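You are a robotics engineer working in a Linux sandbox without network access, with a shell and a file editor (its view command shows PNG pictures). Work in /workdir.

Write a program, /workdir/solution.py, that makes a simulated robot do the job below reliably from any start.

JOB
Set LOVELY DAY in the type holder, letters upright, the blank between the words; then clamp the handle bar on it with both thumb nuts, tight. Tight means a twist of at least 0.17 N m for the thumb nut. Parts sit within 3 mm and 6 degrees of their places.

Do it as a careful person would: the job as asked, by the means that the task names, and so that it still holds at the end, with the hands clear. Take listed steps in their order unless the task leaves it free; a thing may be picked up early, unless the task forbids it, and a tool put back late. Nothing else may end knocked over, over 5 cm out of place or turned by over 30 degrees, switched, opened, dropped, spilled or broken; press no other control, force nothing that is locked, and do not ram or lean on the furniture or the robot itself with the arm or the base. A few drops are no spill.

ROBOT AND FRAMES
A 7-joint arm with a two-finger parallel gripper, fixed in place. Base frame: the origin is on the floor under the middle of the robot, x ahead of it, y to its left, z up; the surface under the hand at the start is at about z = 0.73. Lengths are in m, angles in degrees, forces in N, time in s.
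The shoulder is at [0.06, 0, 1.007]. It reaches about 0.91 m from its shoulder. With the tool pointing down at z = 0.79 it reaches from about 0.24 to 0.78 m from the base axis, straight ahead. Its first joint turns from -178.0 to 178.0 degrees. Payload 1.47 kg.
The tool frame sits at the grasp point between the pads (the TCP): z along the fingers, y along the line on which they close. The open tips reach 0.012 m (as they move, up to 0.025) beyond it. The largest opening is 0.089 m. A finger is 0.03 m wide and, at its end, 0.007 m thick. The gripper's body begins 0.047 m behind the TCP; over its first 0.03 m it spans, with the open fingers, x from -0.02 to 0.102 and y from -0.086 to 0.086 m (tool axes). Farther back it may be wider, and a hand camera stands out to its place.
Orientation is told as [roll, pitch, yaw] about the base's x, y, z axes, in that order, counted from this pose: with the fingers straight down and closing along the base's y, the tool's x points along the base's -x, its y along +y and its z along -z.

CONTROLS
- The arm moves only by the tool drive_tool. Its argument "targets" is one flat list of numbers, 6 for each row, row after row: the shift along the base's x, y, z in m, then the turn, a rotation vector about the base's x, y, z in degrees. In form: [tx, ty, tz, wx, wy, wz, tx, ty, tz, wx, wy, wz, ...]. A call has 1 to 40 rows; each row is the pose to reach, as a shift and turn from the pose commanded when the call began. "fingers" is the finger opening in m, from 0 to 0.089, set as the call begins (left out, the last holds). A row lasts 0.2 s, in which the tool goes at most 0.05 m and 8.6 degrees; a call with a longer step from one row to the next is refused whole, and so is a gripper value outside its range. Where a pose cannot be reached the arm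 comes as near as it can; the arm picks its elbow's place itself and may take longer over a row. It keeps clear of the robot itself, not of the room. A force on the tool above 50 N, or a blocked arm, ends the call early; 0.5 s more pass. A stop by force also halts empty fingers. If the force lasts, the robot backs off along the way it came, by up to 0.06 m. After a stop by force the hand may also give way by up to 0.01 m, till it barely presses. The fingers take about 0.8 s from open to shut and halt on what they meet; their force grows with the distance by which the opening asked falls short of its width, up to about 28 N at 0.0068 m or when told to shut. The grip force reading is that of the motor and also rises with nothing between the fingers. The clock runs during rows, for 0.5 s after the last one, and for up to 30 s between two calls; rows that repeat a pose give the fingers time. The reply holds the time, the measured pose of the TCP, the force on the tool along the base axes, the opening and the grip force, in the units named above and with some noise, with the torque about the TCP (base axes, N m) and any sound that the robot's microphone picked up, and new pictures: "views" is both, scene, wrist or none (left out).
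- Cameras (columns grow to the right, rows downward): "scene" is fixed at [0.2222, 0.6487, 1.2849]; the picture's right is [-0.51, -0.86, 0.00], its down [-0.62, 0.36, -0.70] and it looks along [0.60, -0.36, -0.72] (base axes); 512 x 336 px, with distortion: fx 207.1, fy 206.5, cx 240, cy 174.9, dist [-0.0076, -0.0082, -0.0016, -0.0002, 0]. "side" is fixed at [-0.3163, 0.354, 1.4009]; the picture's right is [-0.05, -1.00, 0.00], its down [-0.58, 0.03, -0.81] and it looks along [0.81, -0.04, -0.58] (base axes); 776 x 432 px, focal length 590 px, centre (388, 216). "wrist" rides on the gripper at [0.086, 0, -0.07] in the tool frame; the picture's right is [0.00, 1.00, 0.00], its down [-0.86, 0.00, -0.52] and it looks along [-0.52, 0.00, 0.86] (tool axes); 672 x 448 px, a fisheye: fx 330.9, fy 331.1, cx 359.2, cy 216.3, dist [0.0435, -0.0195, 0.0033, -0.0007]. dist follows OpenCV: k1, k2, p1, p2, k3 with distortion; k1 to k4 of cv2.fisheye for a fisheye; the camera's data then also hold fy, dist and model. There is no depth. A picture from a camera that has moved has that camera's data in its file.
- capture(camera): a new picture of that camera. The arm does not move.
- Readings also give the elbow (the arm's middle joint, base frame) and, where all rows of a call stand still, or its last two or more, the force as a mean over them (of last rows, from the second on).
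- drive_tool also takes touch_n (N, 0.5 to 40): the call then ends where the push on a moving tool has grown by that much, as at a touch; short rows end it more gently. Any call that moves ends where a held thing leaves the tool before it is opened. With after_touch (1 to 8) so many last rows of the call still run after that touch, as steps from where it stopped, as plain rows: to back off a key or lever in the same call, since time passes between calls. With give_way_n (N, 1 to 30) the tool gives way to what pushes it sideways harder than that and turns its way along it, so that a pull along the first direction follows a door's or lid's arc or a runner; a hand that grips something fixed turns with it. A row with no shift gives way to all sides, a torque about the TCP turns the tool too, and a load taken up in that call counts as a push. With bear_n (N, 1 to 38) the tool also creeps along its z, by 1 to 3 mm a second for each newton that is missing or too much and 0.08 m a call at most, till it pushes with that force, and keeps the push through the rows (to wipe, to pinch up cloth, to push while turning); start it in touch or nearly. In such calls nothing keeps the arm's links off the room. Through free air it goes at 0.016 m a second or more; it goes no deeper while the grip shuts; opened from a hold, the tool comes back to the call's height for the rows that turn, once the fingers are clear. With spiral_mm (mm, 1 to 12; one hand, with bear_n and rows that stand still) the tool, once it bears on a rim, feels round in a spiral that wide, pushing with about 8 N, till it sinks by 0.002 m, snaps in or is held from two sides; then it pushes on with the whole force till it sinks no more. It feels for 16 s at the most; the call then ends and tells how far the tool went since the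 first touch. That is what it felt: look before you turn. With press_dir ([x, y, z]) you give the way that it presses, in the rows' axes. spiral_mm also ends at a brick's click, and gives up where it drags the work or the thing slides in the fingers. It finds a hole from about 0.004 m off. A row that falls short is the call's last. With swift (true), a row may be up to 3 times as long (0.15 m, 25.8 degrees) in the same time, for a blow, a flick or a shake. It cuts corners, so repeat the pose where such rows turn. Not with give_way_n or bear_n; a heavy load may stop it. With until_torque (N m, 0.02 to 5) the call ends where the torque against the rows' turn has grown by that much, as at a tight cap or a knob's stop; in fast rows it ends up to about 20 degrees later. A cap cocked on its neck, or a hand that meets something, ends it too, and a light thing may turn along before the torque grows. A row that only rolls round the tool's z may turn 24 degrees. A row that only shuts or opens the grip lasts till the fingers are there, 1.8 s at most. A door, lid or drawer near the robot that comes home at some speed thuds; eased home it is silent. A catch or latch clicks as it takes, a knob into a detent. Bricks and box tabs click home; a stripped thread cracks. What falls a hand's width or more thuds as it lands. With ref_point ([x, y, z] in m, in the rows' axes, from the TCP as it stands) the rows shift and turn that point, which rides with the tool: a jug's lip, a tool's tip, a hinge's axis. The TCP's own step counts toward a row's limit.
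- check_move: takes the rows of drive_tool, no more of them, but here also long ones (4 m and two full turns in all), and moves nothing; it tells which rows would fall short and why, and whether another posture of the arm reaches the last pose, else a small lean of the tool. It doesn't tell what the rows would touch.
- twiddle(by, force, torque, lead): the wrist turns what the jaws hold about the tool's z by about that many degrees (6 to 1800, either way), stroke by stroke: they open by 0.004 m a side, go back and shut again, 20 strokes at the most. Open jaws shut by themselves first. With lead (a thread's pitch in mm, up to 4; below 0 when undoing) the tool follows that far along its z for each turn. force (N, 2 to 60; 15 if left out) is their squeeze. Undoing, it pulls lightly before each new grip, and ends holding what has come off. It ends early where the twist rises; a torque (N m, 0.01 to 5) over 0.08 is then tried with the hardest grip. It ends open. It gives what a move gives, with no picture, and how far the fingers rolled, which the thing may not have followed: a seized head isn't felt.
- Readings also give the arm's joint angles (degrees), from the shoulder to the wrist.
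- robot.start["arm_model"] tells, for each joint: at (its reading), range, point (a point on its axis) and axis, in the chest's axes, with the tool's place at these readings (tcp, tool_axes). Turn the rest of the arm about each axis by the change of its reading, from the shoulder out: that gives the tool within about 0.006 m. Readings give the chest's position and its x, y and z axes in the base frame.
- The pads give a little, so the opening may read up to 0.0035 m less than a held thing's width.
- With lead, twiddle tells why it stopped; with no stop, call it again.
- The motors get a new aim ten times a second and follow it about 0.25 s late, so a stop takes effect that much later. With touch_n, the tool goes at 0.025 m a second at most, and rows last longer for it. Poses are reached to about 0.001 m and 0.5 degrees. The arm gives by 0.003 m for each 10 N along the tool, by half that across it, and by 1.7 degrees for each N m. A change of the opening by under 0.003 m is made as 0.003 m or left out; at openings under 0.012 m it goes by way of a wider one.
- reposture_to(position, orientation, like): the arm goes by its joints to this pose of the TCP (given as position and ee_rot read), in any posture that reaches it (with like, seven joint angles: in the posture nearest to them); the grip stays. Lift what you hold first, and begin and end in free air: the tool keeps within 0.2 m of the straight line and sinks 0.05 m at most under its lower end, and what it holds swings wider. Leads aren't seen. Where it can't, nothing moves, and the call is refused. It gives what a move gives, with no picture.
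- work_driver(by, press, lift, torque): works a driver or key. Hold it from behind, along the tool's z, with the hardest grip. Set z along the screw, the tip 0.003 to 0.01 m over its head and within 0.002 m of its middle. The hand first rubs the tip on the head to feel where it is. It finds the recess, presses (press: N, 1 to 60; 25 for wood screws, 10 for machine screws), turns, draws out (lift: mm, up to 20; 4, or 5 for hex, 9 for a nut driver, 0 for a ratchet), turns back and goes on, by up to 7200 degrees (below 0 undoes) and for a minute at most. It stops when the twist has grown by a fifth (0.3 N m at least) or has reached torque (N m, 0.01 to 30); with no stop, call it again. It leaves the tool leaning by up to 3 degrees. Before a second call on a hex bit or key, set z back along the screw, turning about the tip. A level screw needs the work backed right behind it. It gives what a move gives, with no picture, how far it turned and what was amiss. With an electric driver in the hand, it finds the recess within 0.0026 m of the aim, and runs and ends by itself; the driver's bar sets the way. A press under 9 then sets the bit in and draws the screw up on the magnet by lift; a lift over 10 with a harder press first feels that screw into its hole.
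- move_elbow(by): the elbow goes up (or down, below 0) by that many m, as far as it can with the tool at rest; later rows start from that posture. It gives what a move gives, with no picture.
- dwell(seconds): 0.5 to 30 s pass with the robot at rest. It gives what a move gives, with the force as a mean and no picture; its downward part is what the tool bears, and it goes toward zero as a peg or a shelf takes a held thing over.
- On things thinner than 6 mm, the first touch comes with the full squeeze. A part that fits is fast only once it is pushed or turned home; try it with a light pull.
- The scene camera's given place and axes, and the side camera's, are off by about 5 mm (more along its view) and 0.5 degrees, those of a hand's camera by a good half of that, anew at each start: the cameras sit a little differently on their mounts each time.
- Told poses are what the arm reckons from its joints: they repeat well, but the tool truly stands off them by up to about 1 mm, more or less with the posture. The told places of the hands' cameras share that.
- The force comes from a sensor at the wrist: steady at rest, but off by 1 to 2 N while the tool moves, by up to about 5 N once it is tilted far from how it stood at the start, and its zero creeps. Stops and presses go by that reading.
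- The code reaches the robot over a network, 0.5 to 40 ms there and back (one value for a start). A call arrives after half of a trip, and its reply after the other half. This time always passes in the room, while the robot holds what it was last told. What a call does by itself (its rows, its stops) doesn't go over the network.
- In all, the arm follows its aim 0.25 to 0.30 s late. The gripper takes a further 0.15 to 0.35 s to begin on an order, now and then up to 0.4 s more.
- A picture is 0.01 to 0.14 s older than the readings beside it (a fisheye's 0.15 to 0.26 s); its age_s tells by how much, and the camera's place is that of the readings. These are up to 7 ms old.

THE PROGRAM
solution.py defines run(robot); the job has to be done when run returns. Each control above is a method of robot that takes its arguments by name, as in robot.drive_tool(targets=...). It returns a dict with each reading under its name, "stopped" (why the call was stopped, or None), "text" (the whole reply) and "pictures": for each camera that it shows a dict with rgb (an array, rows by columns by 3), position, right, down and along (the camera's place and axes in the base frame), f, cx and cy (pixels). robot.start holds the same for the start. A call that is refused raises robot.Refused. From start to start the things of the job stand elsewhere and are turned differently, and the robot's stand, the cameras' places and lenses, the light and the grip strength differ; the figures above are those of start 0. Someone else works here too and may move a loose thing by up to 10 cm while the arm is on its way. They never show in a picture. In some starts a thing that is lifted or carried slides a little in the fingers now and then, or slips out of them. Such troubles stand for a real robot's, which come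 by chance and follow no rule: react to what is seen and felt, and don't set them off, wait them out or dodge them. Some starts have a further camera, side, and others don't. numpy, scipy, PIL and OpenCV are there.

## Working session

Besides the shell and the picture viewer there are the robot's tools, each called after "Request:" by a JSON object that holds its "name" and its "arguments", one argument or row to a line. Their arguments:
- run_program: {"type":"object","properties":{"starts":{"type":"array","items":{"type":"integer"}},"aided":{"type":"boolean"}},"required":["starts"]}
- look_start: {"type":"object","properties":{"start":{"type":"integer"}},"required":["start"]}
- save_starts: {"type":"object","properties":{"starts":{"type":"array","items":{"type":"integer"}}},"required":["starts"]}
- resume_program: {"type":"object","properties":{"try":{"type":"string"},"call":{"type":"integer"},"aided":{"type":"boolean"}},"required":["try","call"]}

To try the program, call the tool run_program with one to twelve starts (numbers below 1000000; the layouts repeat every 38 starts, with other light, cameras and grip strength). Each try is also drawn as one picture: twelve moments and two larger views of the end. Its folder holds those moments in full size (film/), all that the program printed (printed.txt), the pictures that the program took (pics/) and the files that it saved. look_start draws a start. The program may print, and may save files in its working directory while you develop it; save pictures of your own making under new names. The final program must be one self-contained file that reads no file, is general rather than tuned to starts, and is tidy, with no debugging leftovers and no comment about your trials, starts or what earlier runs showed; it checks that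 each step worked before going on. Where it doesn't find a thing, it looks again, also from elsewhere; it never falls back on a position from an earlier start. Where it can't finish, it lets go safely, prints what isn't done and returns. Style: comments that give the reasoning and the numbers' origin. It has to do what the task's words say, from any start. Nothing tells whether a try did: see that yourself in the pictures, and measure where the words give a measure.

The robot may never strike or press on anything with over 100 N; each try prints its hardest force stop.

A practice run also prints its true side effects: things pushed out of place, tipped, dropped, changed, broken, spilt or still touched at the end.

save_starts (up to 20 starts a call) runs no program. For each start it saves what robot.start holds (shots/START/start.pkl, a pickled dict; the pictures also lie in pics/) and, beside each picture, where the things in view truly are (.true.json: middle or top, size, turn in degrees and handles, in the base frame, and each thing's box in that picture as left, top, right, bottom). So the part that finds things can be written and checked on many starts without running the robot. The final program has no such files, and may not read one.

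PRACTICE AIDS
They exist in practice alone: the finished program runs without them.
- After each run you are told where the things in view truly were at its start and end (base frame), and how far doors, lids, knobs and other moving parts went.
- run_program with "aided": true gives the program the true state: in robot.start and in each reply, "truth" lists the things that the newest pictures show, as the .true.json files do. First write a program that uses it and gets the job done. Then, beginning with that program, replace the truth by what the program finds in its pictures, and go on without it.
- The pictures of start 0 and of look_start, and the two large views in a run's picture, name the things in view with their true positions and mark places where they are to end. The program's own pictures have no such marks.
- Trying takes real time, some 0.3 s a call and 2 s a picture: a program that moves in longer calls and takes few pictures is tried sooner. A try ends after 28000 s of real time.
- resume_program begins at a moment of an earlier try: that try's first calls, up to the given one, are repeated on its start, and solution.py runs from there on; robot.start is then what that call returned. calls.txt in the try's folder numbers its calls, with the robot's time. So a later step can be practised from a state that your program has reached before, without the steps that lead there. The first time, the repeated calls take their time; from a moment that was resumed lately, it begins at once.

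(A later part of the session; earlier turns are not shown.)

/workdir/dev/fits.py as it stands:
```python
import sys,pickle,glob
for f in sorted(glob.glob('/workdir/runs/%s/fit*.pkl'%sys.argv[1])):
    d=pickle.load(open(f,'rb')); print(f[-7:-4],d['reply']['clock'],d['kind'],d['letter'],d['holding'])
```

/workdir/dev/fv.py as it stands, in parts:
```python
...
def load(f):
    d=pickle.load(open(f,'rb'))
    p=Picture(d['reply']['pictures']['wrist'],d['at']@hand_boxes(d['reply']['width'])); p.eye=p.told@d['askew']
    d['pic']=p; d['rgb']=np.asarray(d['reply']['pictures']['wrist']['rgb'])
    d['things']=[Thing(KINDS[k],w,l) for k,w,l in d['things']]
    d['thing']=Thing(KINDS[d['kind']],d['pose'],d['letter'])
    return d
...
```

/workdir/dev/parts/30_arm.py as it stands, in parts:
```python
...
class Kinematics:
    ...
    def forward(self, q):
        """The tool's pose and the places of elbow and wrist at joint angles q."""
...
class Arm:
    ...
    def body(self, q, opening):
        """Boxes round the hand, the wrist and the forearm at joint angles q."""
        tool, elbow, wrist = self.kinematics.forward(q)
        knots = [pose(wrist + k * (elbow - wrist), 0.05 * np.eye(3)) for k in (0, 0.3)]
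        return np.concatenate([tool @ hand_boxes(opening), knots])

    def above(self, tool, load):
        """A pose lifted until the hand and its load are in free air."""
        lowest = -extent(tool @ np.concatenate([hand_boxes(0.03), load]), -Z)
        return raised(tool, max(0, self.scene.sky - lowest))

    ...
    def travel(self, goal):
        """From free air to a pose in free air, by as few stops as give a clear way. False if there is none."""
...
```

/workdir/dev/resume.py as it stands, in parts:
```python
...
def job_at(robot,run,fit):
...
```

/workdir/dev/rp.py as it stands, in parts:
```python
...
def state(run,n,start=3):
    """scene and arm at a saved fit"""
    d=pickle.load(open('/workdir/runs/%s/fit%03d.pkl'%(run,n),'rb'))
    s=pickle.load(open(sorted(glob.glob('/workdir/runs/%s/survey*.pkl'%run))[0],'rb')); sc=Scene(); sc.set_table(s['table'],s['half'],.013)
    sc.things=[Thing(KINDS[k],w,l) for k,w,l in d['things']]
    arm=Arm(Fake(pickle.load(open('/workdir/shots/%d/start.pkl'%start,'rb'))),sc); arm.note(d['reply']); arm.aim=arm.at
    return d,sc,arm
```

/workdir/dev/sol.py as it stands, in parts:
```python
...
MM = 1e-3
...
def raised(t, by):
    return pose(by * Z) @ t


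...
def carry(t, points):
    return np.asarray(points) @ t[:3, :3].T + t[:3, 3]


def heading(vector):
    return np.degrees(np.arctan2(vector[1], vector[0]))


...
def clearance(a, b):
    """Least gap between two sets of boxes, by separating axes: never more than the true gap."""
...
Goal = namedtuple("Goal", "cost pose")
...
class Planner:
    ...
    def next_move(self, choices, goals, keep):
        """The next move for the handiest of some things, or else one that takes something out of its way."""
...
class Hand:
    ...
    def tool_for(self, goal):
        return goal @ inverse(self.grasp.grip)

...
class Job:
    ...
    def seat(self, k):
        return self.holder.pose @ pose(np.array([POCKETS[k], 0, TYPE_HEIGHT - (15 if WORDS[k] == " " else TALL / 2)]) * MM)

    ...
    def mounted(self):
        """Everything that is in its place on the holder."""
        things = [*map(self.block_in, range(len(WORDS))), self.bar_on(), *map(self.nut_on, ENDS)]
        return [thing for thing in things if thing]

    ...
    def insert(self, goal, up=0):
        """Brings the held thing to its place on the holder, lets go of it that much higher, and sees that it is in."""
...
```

```bash
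cd /workdir/dev; export OMP_NUM_THREADS=1 OPENBLAS_NUM_THREADS=1; awk '$2>105 && $2<135' ../runs/043_start184/calls.txt | cut -c1-200; sed -n 57,66p ../runs/043_start184/trace.txt | cut -c1-200; grep -B6 -A3 "LET GO" ../runs/043_start168/trace.txt | cut -c1-180; python fits.py 043_start184 | head -12; cat resume.py
```

```text
49 105.2 s reposture_to
50 108.5 s reposture_to
51 110.4 s drive_tool
52 111.2 s drive_tool
53 113.8 s drive_tool
54 115.2 s drive_tool
55 116.7 s drive_tool
56 117.5 s drive_tool
57 121.8 s reposture_to
58 122.5 s drive_tool
59 123.6 s drive_tool
60 124.7 s reposture_to
61 127.7 s reposture_to
62 129.6 s drive_tool
63 132.9 s drive_tool
64 134.0 s drive_tool
  713 PICK O [635.5 376.2 746.7] tilt 36 grip [11.8  0.0 35.8] w 20
  754    refit O m 0.88 d [0.4 1.6 0.0] r [ 0.0  0.0 -0.8] ERR [-0.1  0.8 -0.3] yaw -1 tilt 0/0
  757    lower short -0.2 xy [-0.7 -0.4] tilt 36 [-0.8  0.5  0.0] 
  769    held O ERR [-0.2 -0.4 -0.5] yaw 0 tilt 1/0 toolx [-0.6 -0.5 -0.6]
  769    refit holder m 0.68 d [0.4 1.6 0.0] r [0.0 0.0 0.1] ERR [0.5 1.0 0.0] yaw 0 tilt 0/0
  773    lower short 0.8 xy [-0.3 -0.4] tilt 36 [-0.9 -2.1  1.1] 
  773    eased -0.2 up 0 xy [-0.3 -0.4] [-0.9 -2.1  1.1] grip 27.9
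  776    refit O m 0.96 d [-1.2 -0.5  0.0] r [0.0 0.0 0.0] ERR [-1.1  0.5 -0.2] yaw 0 tilt 0/0
  776 PICK V [478.6 253.9 746.7] tilt 0 grip [-6.0  0.0 30.8] w 20
  782    refit V m 0.98 d [0.6 0.4 0.0] r [0.0 0.0 0.0] ERR [ 0.2 -0.7 -0.3] yaw -0 tilt 0/0
   56 SURVEY 15 holder rest block bar Y Y V L D A E L O nut nut _
   56 PICK L [ 70.8 503.9 746.7] tilt 0 grip [ 0.0  0.0 30.8] w 20
   90    refit L m 0.97 d [-0.1 -0.1  0.0] r [ 0.0  0.0 -0.2] ERR [ 0.8 -0.2 -0.3] yaw 0 tilt 0/0
   93    lower short 0.1 xy [-0.3 -0.2] tilt 0 [ 0.1  0.3 -0.2] 
   98 LET GO 0.0 the held thing left the tool; the commanded pose is now the measured one | the held thing left the tool
  149 SURVEY 15 holder rest block bar Y Y V D E A L O nut nut ?~ _
  149 PICK ? [309.0 481.8 758.1] tilt 0 grip [ 0.0 -0.0 24.0] w 16
  185    refit ? m 0.65 d [ 0.3 -0.2  0.0] r [-0.0  0.0 -0.3] ERR [ 0.3 -1.4  0.1] yaw -0 tilt 90/90
  187    lower short -0.1 xy [-0.1 -0.1] tilt 0 [0.1 0.0 0.1] 
  189 LET GO 0.0 stopped in row 4: the held thing left the tool; the commanded pose is now the measured one | the letter block is not in the fingers
  234 SURVEY 15 holder rest block bar Y Y V D A L E O nut nut ?~ _
  234 PICK ? [310.8 483.7 757.6] tilt 0 grip [ 3.0 -0.0 24.0] w 16
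  267    refit ? m 0.61 d [-0.1  0.2  0.0] r [-0.0  0.0 -0.3] ERR [ 0.7 -1.1 -0.4] yaw -0 tilt 90/90
002 86.9 letter block L None
003 96.5 type holder None ('letter block', 'L')
004 103.3 letter block L None
005 111.2 letter block O None
007 225.1 letter block O None
009 330.8 letter block None None
010 358.3 letter block None None
011 362.5 letter block L None
013 455.2 letter block None None
014 487.4 letter block None None
015 494.2 letter block L None
016 502.6 type holder None ('letter block', 'L')
"""dev: rebuild a Job in a resumed try from a saved fit of that try"""
import sys,pickle,glob,os; sys.path.insert(0,'/workdir/dev')
import importlib.util as u
sp=u.spec_from_file_location('devtrace','/workdir/dev/trace.py'); m=u.module_from_spec(sp); sp.loader.exec_module(m)
import sol
from sol import *
say=m.install(sol,keep=True)
KINDS={k.name:k for k in (LETTER,BLANK,NUT,HOLDER,BAR,REST,NUT_BLOCK)}
def job_at(robot,run,fit):
    R='/workdir/runs/%s/'%run
    st=pickle.load(open(R+'start.pkl' if os.path.exists(R+'start.pkl') else '/workdir/shots/3/start.pkl','rb'))
    st['chest position']=robot.start['chest position']
    class Rb:
        start=st
        def __getattr__(s,k): return getattr(robot,k)
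    job=Job(Rb()); job.arm.note(robot.start); job.arm.aim=job.arm.at
    s=pickle.load(open(sorted(glob.glob(R+'survey*.pkl'))[0],'rb')); job.scene.set_table(s['table'],s['half'],.013)
    d=pickle.load(open(R+'fit%03d.pkl'%fit,'rb')); job.eyes.askew=d['askew']
    job.scene.things=[Thing(KINDS[k],w,l) for k,w,l in d['things']]
    if d['holding']:
        k=KINDS[d['holding'][0]]; job.hand.held=Thing(k,job.arm.at@d['grip'],d['holding'][1])
        job.hand.grasp=Grasp(0,d['grip'],{NUT:.024,BAR:.018}.get(k,round(job.arm.width*250)/250)); job.arm.load=d['load']
    return job
def truth(robot,*names):
    return [(t['centre'],t.get('yaw'),t.get('tilt')) for t in robot.capture(camera='wrist')['truth'] if t['name'] in names]
```

View /workdir/runs/043_start184/film.png

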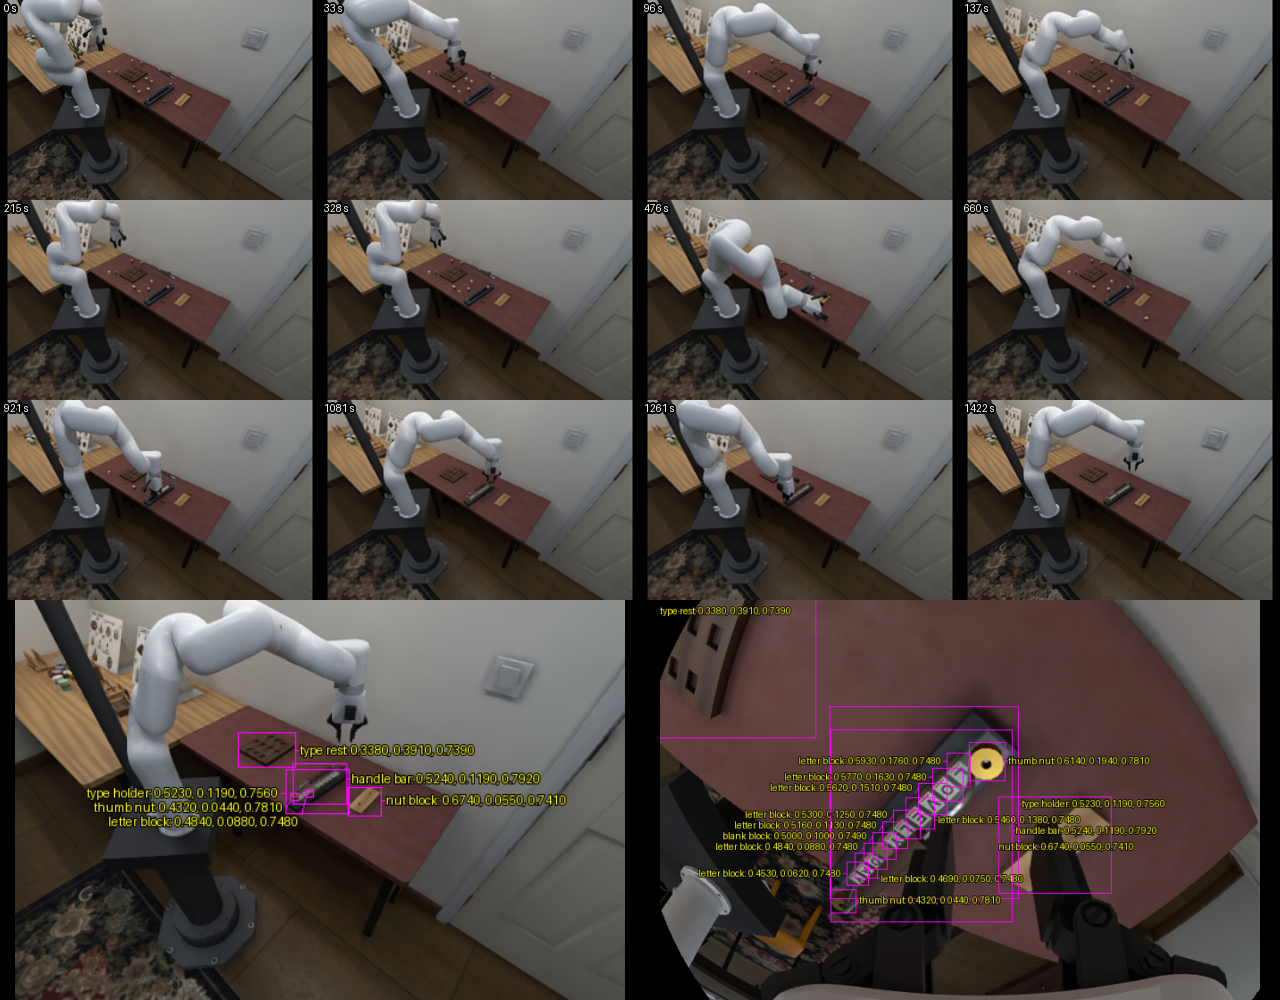

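```bash
cd /workdir; cat > solution.py <<'E'
from PIL import Image
import numpy as np
def run(robot):
    print(robot.start['text'][:1500])
    for c in ('wrist','scene'):
        r=robot.capture(camera=c); Image.fromarray(np.uint8(r['pictures'][c]['rgb'])).save('blocked_%s.png'%c)
E
```

```text
(no output)
```

Request:
{"name": "resume_program", "arguments": {
  "try": "043_start184",
  "call": 57,
  "aided": true
}}

```text
start 184: the program ran to its end; ended at 122 s after 2 calls; force stops 0; side effects: type o is still touched; picture: runs/044_start184/film.png
truly, at the start (base frame, m): type holder middle [0.523, 0.119, 0.756], turned -140.0 degrees; letter block middle [0.344, 0.199, 0.747], turned 48.0 degrees; letter block middle [0.139, 0.406, 0.747], turned -143.0 degrees; letter block middle [0.412, 0.536, 0.747], turned 3.0 degrees; blank block middle [0.196, 0.41, 0.745], turned 175.0 degrees; letter block middle [0.441, 0.292, 0.747], turned 106.0 degrees; letter block middle [0.327, 0.576, 0.747], turned 151.0 degrees; letter block middle [0.638, 0.375, 0.747], turned -161.0 degrees; letter block middle [0.447, 0.166, 0.747], turned -157.0 degrees; letter block middle [0.479, 0.255, 0.747], turned 100.0 degrees; letter block middle [0.379, 0.143, 0.747], turned -48.0 degrees; handle bar middle [0.595, 0.332, 0.757], turned -53.0 degrees; thumb nut middle [0.745, 0.112, 0.738], turned 125.0 degrees; thumb nut middle [0.549, 0.05, 0.738], turned 126.0 degrees; type rest middle [0.338, 0.391, 0.739], turned -45.0 degrees; tall trunk card middle [-0.16, 0.643, 0.843], turned -45.0 degrees
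truly, at the end (base frame, m): type holder middle [0.523, 0.119, 0.756], turned -140.0 degrees; letter block middle [0.344, 0.199, 0.747], turned 48.0 degrees; letter block middle [0.139, 0.406, 0.747], turned -143.0 degrees; letter block middle [0.412, 0.536, 0.747], turned 3.0 degrees; blank block middle [0.196, 0.41, 0.745], turned 175.0 degrees; letter block middle [0.592, 0.177, 0.748], turned -140.0 degrees; letter block middle [0.327, 0.576, 0.747], turned 151.0 degrees; letter block middle [0.582, 0.261, 0.82], turned 66.0 degrees; letter block middle [0.447, 0.166, 0.747], turned -157.0 degrees; letter block middle [0.479, 0.255, 0.747], turned 100.0 degrees; letter block middle [0.379, 0.143, 0.747], turned -48.0 degrees; handle bar middle [0.595, 0.332, 0.757], turned -53.0 degrees; thumb nut middle [0.745, 0.112, 0.738], turned 125.0 degrees; thumb nut middle [0.549, 0.05, 0.738], turned 126.0 degrees; nut block middle [0.674, 0.055, 0.741], turned -45.0 degrees; type rest middle [0.338, 0.391, 0.739], turned -45.0 degrees
truly, parts that move: light switch rocker turns from -7 (shut) to 7 (open) degrees: 7 at the start, 7 to 7 on the way, 7 at the end
clock: 121.8
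position: [0.5859, 0.2688, 0.851]
ee_rot: [0.3, -23.9, -113.7]
contact_force: [-0.1, 0.1, -0.3]
moment: [0.0, 0.0, 0.0]
width: 0.02
grip_force: 27.6
joint angles: [39.8, 48.6, -12.3, 64.9, -4.9, 86.5, -35.2]
elbow: [0.2621, 0.1542, 1.1619]
the wrist leant on something, up to 64 N
chest position: [-0.0, 0.0001, 1.007]
chest axes: [[1.0, 0.0, 0.0], [0.0, 1.0, 0.0], [0.0, 0.0, 1.0]]
hardest press of base, trunk or arm so far: 64 N
stops so far: 1
stopped: the arm was blocked (hand on something outside); the commanded pose is now the measured one
```

```bash
cd /workdir/dev; export OMP_NUM_THREADS=1 OPENBLAS_NUM_THREADS=1; python - <<'E'
from rp import *
d,sc,arm=state('043_start184',5)
W=json.load(open('walls.json')); print(W['32'], 'table',heading(sc.table[:3,1]), sc.table[:3,3]@sc.table[:3,1]+sc.half[1])
q=[39.8, 48.6, -12.3, 64.9, -4.9, 86.5, -35.2]
K=arm.kinematics; t,e,w=K.forward(q); n=sc.table[:3,1]
print(t[:3,3],e,w,'along n',t[:3,3]@n,e@n,w@n, 'links',K.upper*1e3,K.fore*1e3,K.hand*1e3)
b=arm.body(q,.02)
print([round(clearance(x[None],sc.wall)*1e3) for x in b])
for k in (.15,.2,.25,.29,.33): print(k,carry(t,(0,0,-k))@n*1e3,carry(t,(0,0,-k))[2])
st=pickle.load(open('/workdir/runs/043_start184/start.pkl','rb')); print(st['arm_model'])
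E
grep -l "leant\|hardest press" -r ../runs/0{39,42,43}_start*/printed.txt ../runs/0{39,42,43}_start*/calls.txt | head; ls ../runs/044_start184 ../runs/044_start184/film
```

```text
[45, 0.729958045471049] table 44.999999999999986 0.7329848420178394
[0.59 0.27 0.85] [0.26 0.15 1.16] [0.56 0.33 1.1 ] along n 0.6044786663744293 0.29413398921628253 0.6281754682029199 links [ 52.47   0.   293.01] [-77.46   0.   342.53] [-75.95   0.   246.77]
[124, 127, 111, 134, 139, 123, 93, 68, 35, 89, 15, -1, -51, 27, 127]
0.15 660.7438170416041 0.9881478133753836
0.2 679.4988672639959 1.0338732022816024
0.25 698.2539174863874 1.079598591187821
0.29 713.2579576643008 1.116178902312796
0.33 728.2619978422141 1.1527592134377709
{'at': [79.69, -10.23, 0.66, 126.42, 0.13, 63.78, -99.75], 'range': [[-175.0, 175.0], [-116.0, 118.0], [-175.0, 175.0], [-3.0, 181.0], [-175.0, 175.0], [-95.0, 178.0], [-175.0, 175.0]], 'point': [[0.06, 0.0, 0.0], [0.06, 0.0, 0.0], [0.0507, -0.0512, 0.2883], [0.0593, -0.0003, 0.2977], [0.1168, 0.3364, 0.216], [0.1168, 0.3364, 0.216], [0.1296, 0.4114, 0.119]], 'axis': [[0.0, 0.0, 1.0], [-0.9839, 0.1789, 0.0], [-0.0318, -0.1747, 0.9841], [-0.9858, 0.1677, -0.0021], [0.1514, 0.8844, -0.4414], [-0.9857, 0.1687, 0.0], [0.0001, 0.0003, -1.0]], 'slides': [False, False, False, False, False, False, False], 'tcp': [0.1296, 0.4114, -0.0308], 'tool_axes': [[-1.0, -0.0006, -0.0001], [-0.0006, 1.0, 0.0003], [0.0001, 0.0003, -1.0]]}
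../runs/044_start184:
blocked_scene.png
blocked_wrist.png
calls.txt
film
film.png
pics
printed.txt
solution.py

../runs/044_start184/film:
00_0s.png
01_10s.png
02_17s.png
03_27s.png
04_42s.png
05_48s.png
06_85s.png
07_91s.png
08_103s.png
09_115s.png
10_122s.png
11_122s.png
```

View /workdir/runs/044_start184/film.png

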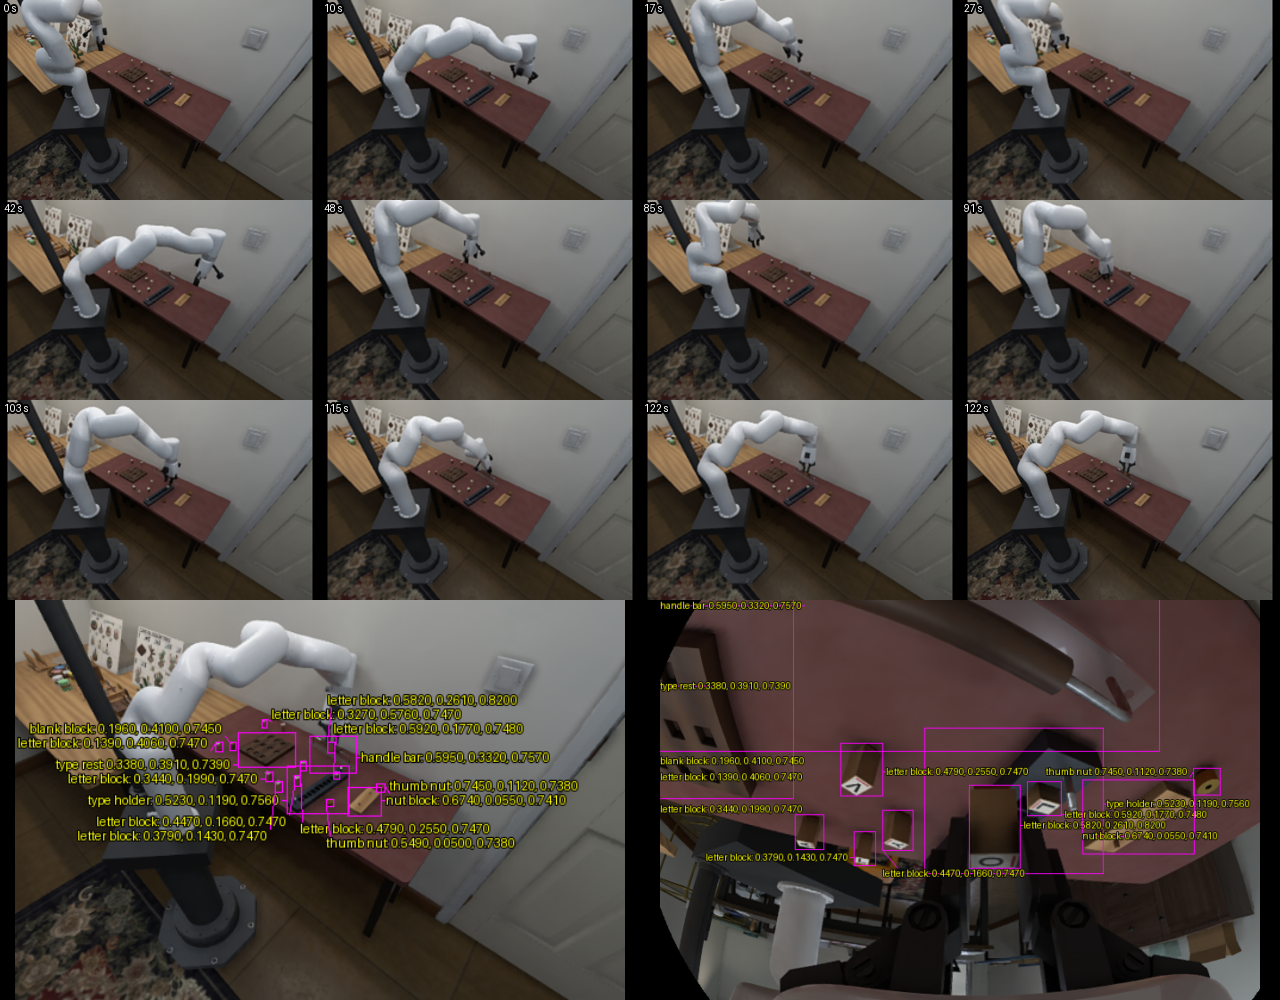

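```bash
cd /workdir; cat > solution.py <<'E'
import sys; sys.path.insert(0,'/workdir/dev')
from resume import *
def run(robot):
    job=job_at(robot,'043_start184',5); arm,sc,hand=job.arm,job.scene,job.hand
    print(robot.start['text'][:400])
    d=pickle.load(open('/workdir/runs/043_start184/fit005.pkl','rb'))
    O=[t for t in sc.things if t.letter=='O'][0]; O.pose=d['fit']
    k=1; goals=[Goal(cost, raised(job.seat(k), up * MM)) for cost, up in ((0, 0), (4, 9), (5, 12.5))]
    m=job.planner.next_move([O],goals,job.mounted()); print(m.grasp.grip[:3,3])
    sc.things.remove(O); hand.held=O; hand.grasp=m.grasp; arm.load=m.grasp.grip@O.kind.solids
    def jump(tool,q):
        q0=np.array(arm.reply['joint angles']); print('JUMP',q0,np.array(q))
        for s in np.linspace(0,1,11):
            x=q0+s*(np.array(q)-q0); print('  ',x,arm.kinematics.forward(x)[0][:3,3]*1e3,'%.0f'%(clearance(arm.body(x,.02),sc.wall)*1e3))
        arm.reply=dict(arm.reply); arm.reply['joint angles']=q
    arm.jump=jump; arm.line=lambda *a,**k:print('line') or True
    arm.travel(arm.above(hand.tool_for(m.goal),arm.load))
E
```

```text
(no output)
```

Request:
{"name": "resume_program", "arguments": {
  "try": "043_start184",
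  "call": 56
}}

```text
start 184: the program ran to its end; ended at 118 s after 0 calls; force stops 0; side effects: type o is still touched; picture: runs/045_start184/film.png
truly, at the start (base frame, m): type holder middle [0.523, 0.119, 0.756], turned -140.0 degrees; letter block middle [0.344, 0.199, 0.747], turned 48.0 degrees; letter block middle [0.139, 0.406, 0.747], turned -143.0 degrees; letter block middle [0.412, 0.536, 0.747], turned 3.0 degrees; blank block middle [0.196, 0.41, 0.745], turned 175.0 degrees; letter block middle [0.441, 0.292, 0.747], turned 106.0 degrees; letter block middle [0.327, 0.576, 0.747], turned 151.0 degrees; letter block middle [0.638, 0.375, 0.747], turned -161.0 degrees; letter block middle [0.447, 0.166, 0.747], turned -157.0 degrees; letter block middle [0.479, 0.255, 0.747], turned 100.0 degrees; letter block middle [0.379, 0.143, 0.747], turned -48.0 degrees; handle bar middle [0.595, 0.332, 0.757], turned -53.0 degrees; thumb nut middle [0.745, 0.112, 0.738], turned 125.0 degrees; thumb nut middle [0.549, 0.05, 0.738], turned 126.0 degrees; type rest middle [0.338, 0.391, 0.739], turned -45.0 degrees; tall trunk card middle [-0.16, 0.643, 0.843], turned -45.0 degrees
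truly, at the end (base frame, m): type holder middle [0.523, 0.119, 0.756], turned -140.0 degrees; letter block middle [0.344, 0.199, 0.747], turned 48.0 degrees; letter block middle [0.139, 0.406, 0.747], turned -143.0 degrees; letter block middle [0.412, 0.536, 0.747], turned 3.0 degrees; blank block middle [0.196, 0.41, 0.745], turned 175.0 degrees; letter block middle [0.592, 0.177, 0.748], turned -140.0 degrees; letter block middle [0.327, 0.576, 0.747], turned 151.0 degrees; letter block middle [0.614, 0.354, 0.817], turned -161.0 degrees; letter block middle [0.447, 0.166, 0.747], turned -157.0 degrees; letter block middle [0.479, 0.255, 0.747], turned 100.0 degrees; letter block middle [0.379, 0.143, 0.747], turned -48.0 degrees; handle bar middle [0.595, 0.332, 0.757], turned -53.0 degrees; thumb nut middle [0.745, 0.112, 0.738], turned 125.0 degrees; thumb nut middle [0.549, 0.05, 0.738], turned 126.0 degrees; type rest middle [0.338, 0.391, 0.739], turned -45.0 degrees; nut block middle [0.674, 0.055, 0.741], turned -45.0 degrees
truly, parts that move: light switch rocker turns from -7 (shut) to 7 (open) degrees: 7 at the start, 7 to 7 on the way, 7 at the end
clock: 117.5
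position: [0.6063, 0.3503, 0.8485]
ee_rot: [0.0, -23.9, 19.3]
contact_force: [-0.2, 0.1, -0.4]
moment: [0.01, -0.03, 0.0]
width: 0.02
grip_force: 27.6
joint angles: [35.1, 29.1, -2.1, 106.6, -12.9, 21.5, -154.7]
elbow: [0.2151, 0.1072, 1.2369]
joints allow a turn about the tool's z of: [360.0, -50.0]
chest position: [-0.0, 0.0001, 1.007]
chest axes: [[1.0, 0.0, 0.0], [0.0, 1.0, 0.0], 
[ 0.0 -0.0  0.0]
JUMP [  35.1   29.1   -2.1  106.6  -12.9   21.5 -154.7] [ 13.5  11.8   3.6 131.6  30.8  16.6 129.0]
   [  35.1   29.1   -2.1  106.6  -12.9   21.5 -154.7] [606.8 350.1 849.0] 40
   [  32.9   27.4   -1.5  109.1   -8.5   21.0 -126.3] [606.2 330.5 849.5] 38
   [ 30.8  25.6  -1.0 111.6  -4.2  20.5 -98.0] [604.9 311.1 849.9] 53
   [ 28.6  23.9  -0.4 114.1   0.2  20.0 -69.6] [603.0 291.6 850.3] 66
   [ 26.5  22.2   0.2 116.6   4.6  19.5 -41.2] [600.4 272.3 850.6] 57
   [ 24.3  20.5   0.7 119.1   8.9  19.0 -12.8] [597.2 252.9 850.8] 73
   [ 22.2  18.7   1.3 121.6  13.3  18.5  15.5] [593.2 233.7 850.8] 113
   [ 20.0  17.0   1.9 124.1  17.7  18.0  43.9] [588.5 214.4 850.6] 134
   [ 17.9  15.3   2.4 126.6  22.0  17.6  72.3] [583.1 195.2 850.1] 152
   [ 15.7  13.5   3.0 129.1  26.4  17.1 100.6] [576.9 176.1 849.4] 184
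   [ 13.5  11.8   3.6 131.6  30.8  16.6 129.0] [569.8 157.1 848.3] 206
```

```bash
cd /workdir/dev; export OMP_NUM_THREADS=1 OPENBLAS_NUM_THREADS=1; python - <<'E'
import glob,pickle,re
for r in sorted(glob.glob('/workdir/runs/03[2-9]_start*')+glob.glob('/workdir/runs/04[0-3]_start*')):
    F=sorted(glob.glob(r+'/fit*.pkl'))
    if not F: continue
    t=pickle.load(open(F[-1],'rb'))['reply']['text']
    L=[l for l in t.split('\n') if 'hardest' in l or 'stops so far' in l or 'leant' in l]
    if L: print(r[-12:],L)
print(t)
E
python - <<'E'
import glob,re,numpy as np
np.set_printoptions(precision=1,suppress=True)
num=lambda s:np.array([float(x) for x in s.split()])
for f in sorted(glob.glob('/workdir/runs/0[34][239]_start*/trace.txt')):
    L=open(f).read().split('\n')
    for i,l in enumerate(L):
        if 'PRESS (8,) {}' in l and 'lower short' in L[i-1] and 'refit holder' in L[i-2] and 'held' in L[i-3]:
            try:
                held=num(re.search(r'ERR \[(.*?)\]',L[i-3])[1]); hol=num(re.search(r'ERR \[(.*?)\]',L[i-2])[1])
            except TypeError: continue
            m=re.search(r'short (\S+) xy \[(.*?)\] tilt (\d+) \[(.*?)\]',L[i-1]); p=re.search(r'sank (\S+) \[(.*?)\]',l)
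            if float(p[1])<1:
                e=[x for x in L[i:i+6] if 'eased' in x]
                print(f[14:26],'short',m[1],'tilt',m[3],'off',(-held+hol)[:2]+num(m[2]),'dF',(num(p[2])-num(m[4])),'|',e[0][9:45] if e else '', 'SPIRAL' if 'spiral' in L[i+1] else '')
E
```

```text
043_start184 ['hardest press of base, trunk or arm so far: 97 N', 'stops so far: 4']
clock: 1407.2
position: [0.6146, 0.2034, 0.8599]
ee_rot: [0.2, 0.0, -97.4]
contact_force: [-0.5, 0.5, 0.0]
mean force: [-0.57, 0.47, 0.07]
moment: [-0.07, -0.07, -0.01]
width: 0.0317
grip_force: 0.0
joint angles: [19.5, 29.1, 0.8, 95.5, -0.6, 55.2, -62.1]
elbow: [0.2372, 0.0641, 1.237]
joints allow a turn about the tool's z of: [270.0, -140.0]
chest position: [0.0, -0.0002, 1.0071]
chest axes: [[1.0, 0.0, 0.0], [0.0, 1.0, 0.0], [0.0, 0.0, 1.0]]
hardest press of base, trunk or arm so far: 97 N
stops so far: 4
042_start127 short 16.1 tilt 0 off [0.3 0.8] dF [-2.7 -3.5  7.3] | eased 1.1 up 0 xy [-0.6 -1.3] [-0.1  SPIRAL
042_start127 short 17.9 tilt 0 off [-0.3  1.8] dF [-3.6 -2.1  6.8] | eased 2.7 up 0 xy [-0.7 -1.3] [0.0 0 SPIRAL
042_start137 short 17.4 tilt 0 off [ 1.3 -1.8] dF [-2.6 -0.9  6.9] | eased 0.5 up 0 xy [-2.2  2.5] [0.0 0 SPIRAL
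042_start149 short 3.2 tilt 0 off [-0.6 -0.1] dF [-3.3 -1.9  7.3] | eased 2.1 up 0 xy [0.3 0.3] [-2.8 -1 
042_start159 short 3.3 tilt 0 off [ 0.6 -0.3] dF [-3.5 -0.6  7.6] | eased 2.3 up 0 xy [-0.5 -0.3] [-2.4  
043_start152 short 3.0 tilt 12 off [-0.  1.] dF [-1.9 -3.3  6.3] | eased 10.1 up 12 xy [-1.8 -4.8] [-1. SPIRAL
043_start152 short 3.9 tilt 12 off [0.4 0.9] dF [-3.5 -3.2  6.7] | eased 7.5 up 12 xy [ -5.3 -11.6] [ 1 SPIRAL
043_start152 short 3.1 tilt 12 off [0.8 1.8] dF [-2.3 -3.3  6.6] | eased 11.3 up 12 xy [-2.8 -5.8] [ 1. SPIRAL
043_start170 short 15.7 tilt 0 off [ 0.9 -0.8] dF [-4.1 -1.6  6.9] | eased 1.2 up 0 xy [-1.9 -0.4] [-0.1  SPIRAL
043_start170 short 16.1 tilt 0 off [ 1.5 -0.1] dF [-3.6 -1.5  7.1] | eased 0.9 up 0 xy [-0.9  0.0] [ 0.2  SPIRAL
043_start171 short 3.2 tilt 0 off [ 0.  -0.2] dF [-3.1 -1.2  6.8] | eased 2.1 up 0 xy [0.3 0.5] [-1.3  0 
043_start180 short 16.0 tilt 12 off [ 0.1 -1.2] dF [-2.   3.   7.7] | eased -0.3 up 0 xy [-6.7  2.0] [ 1.0 SPIRAL
```

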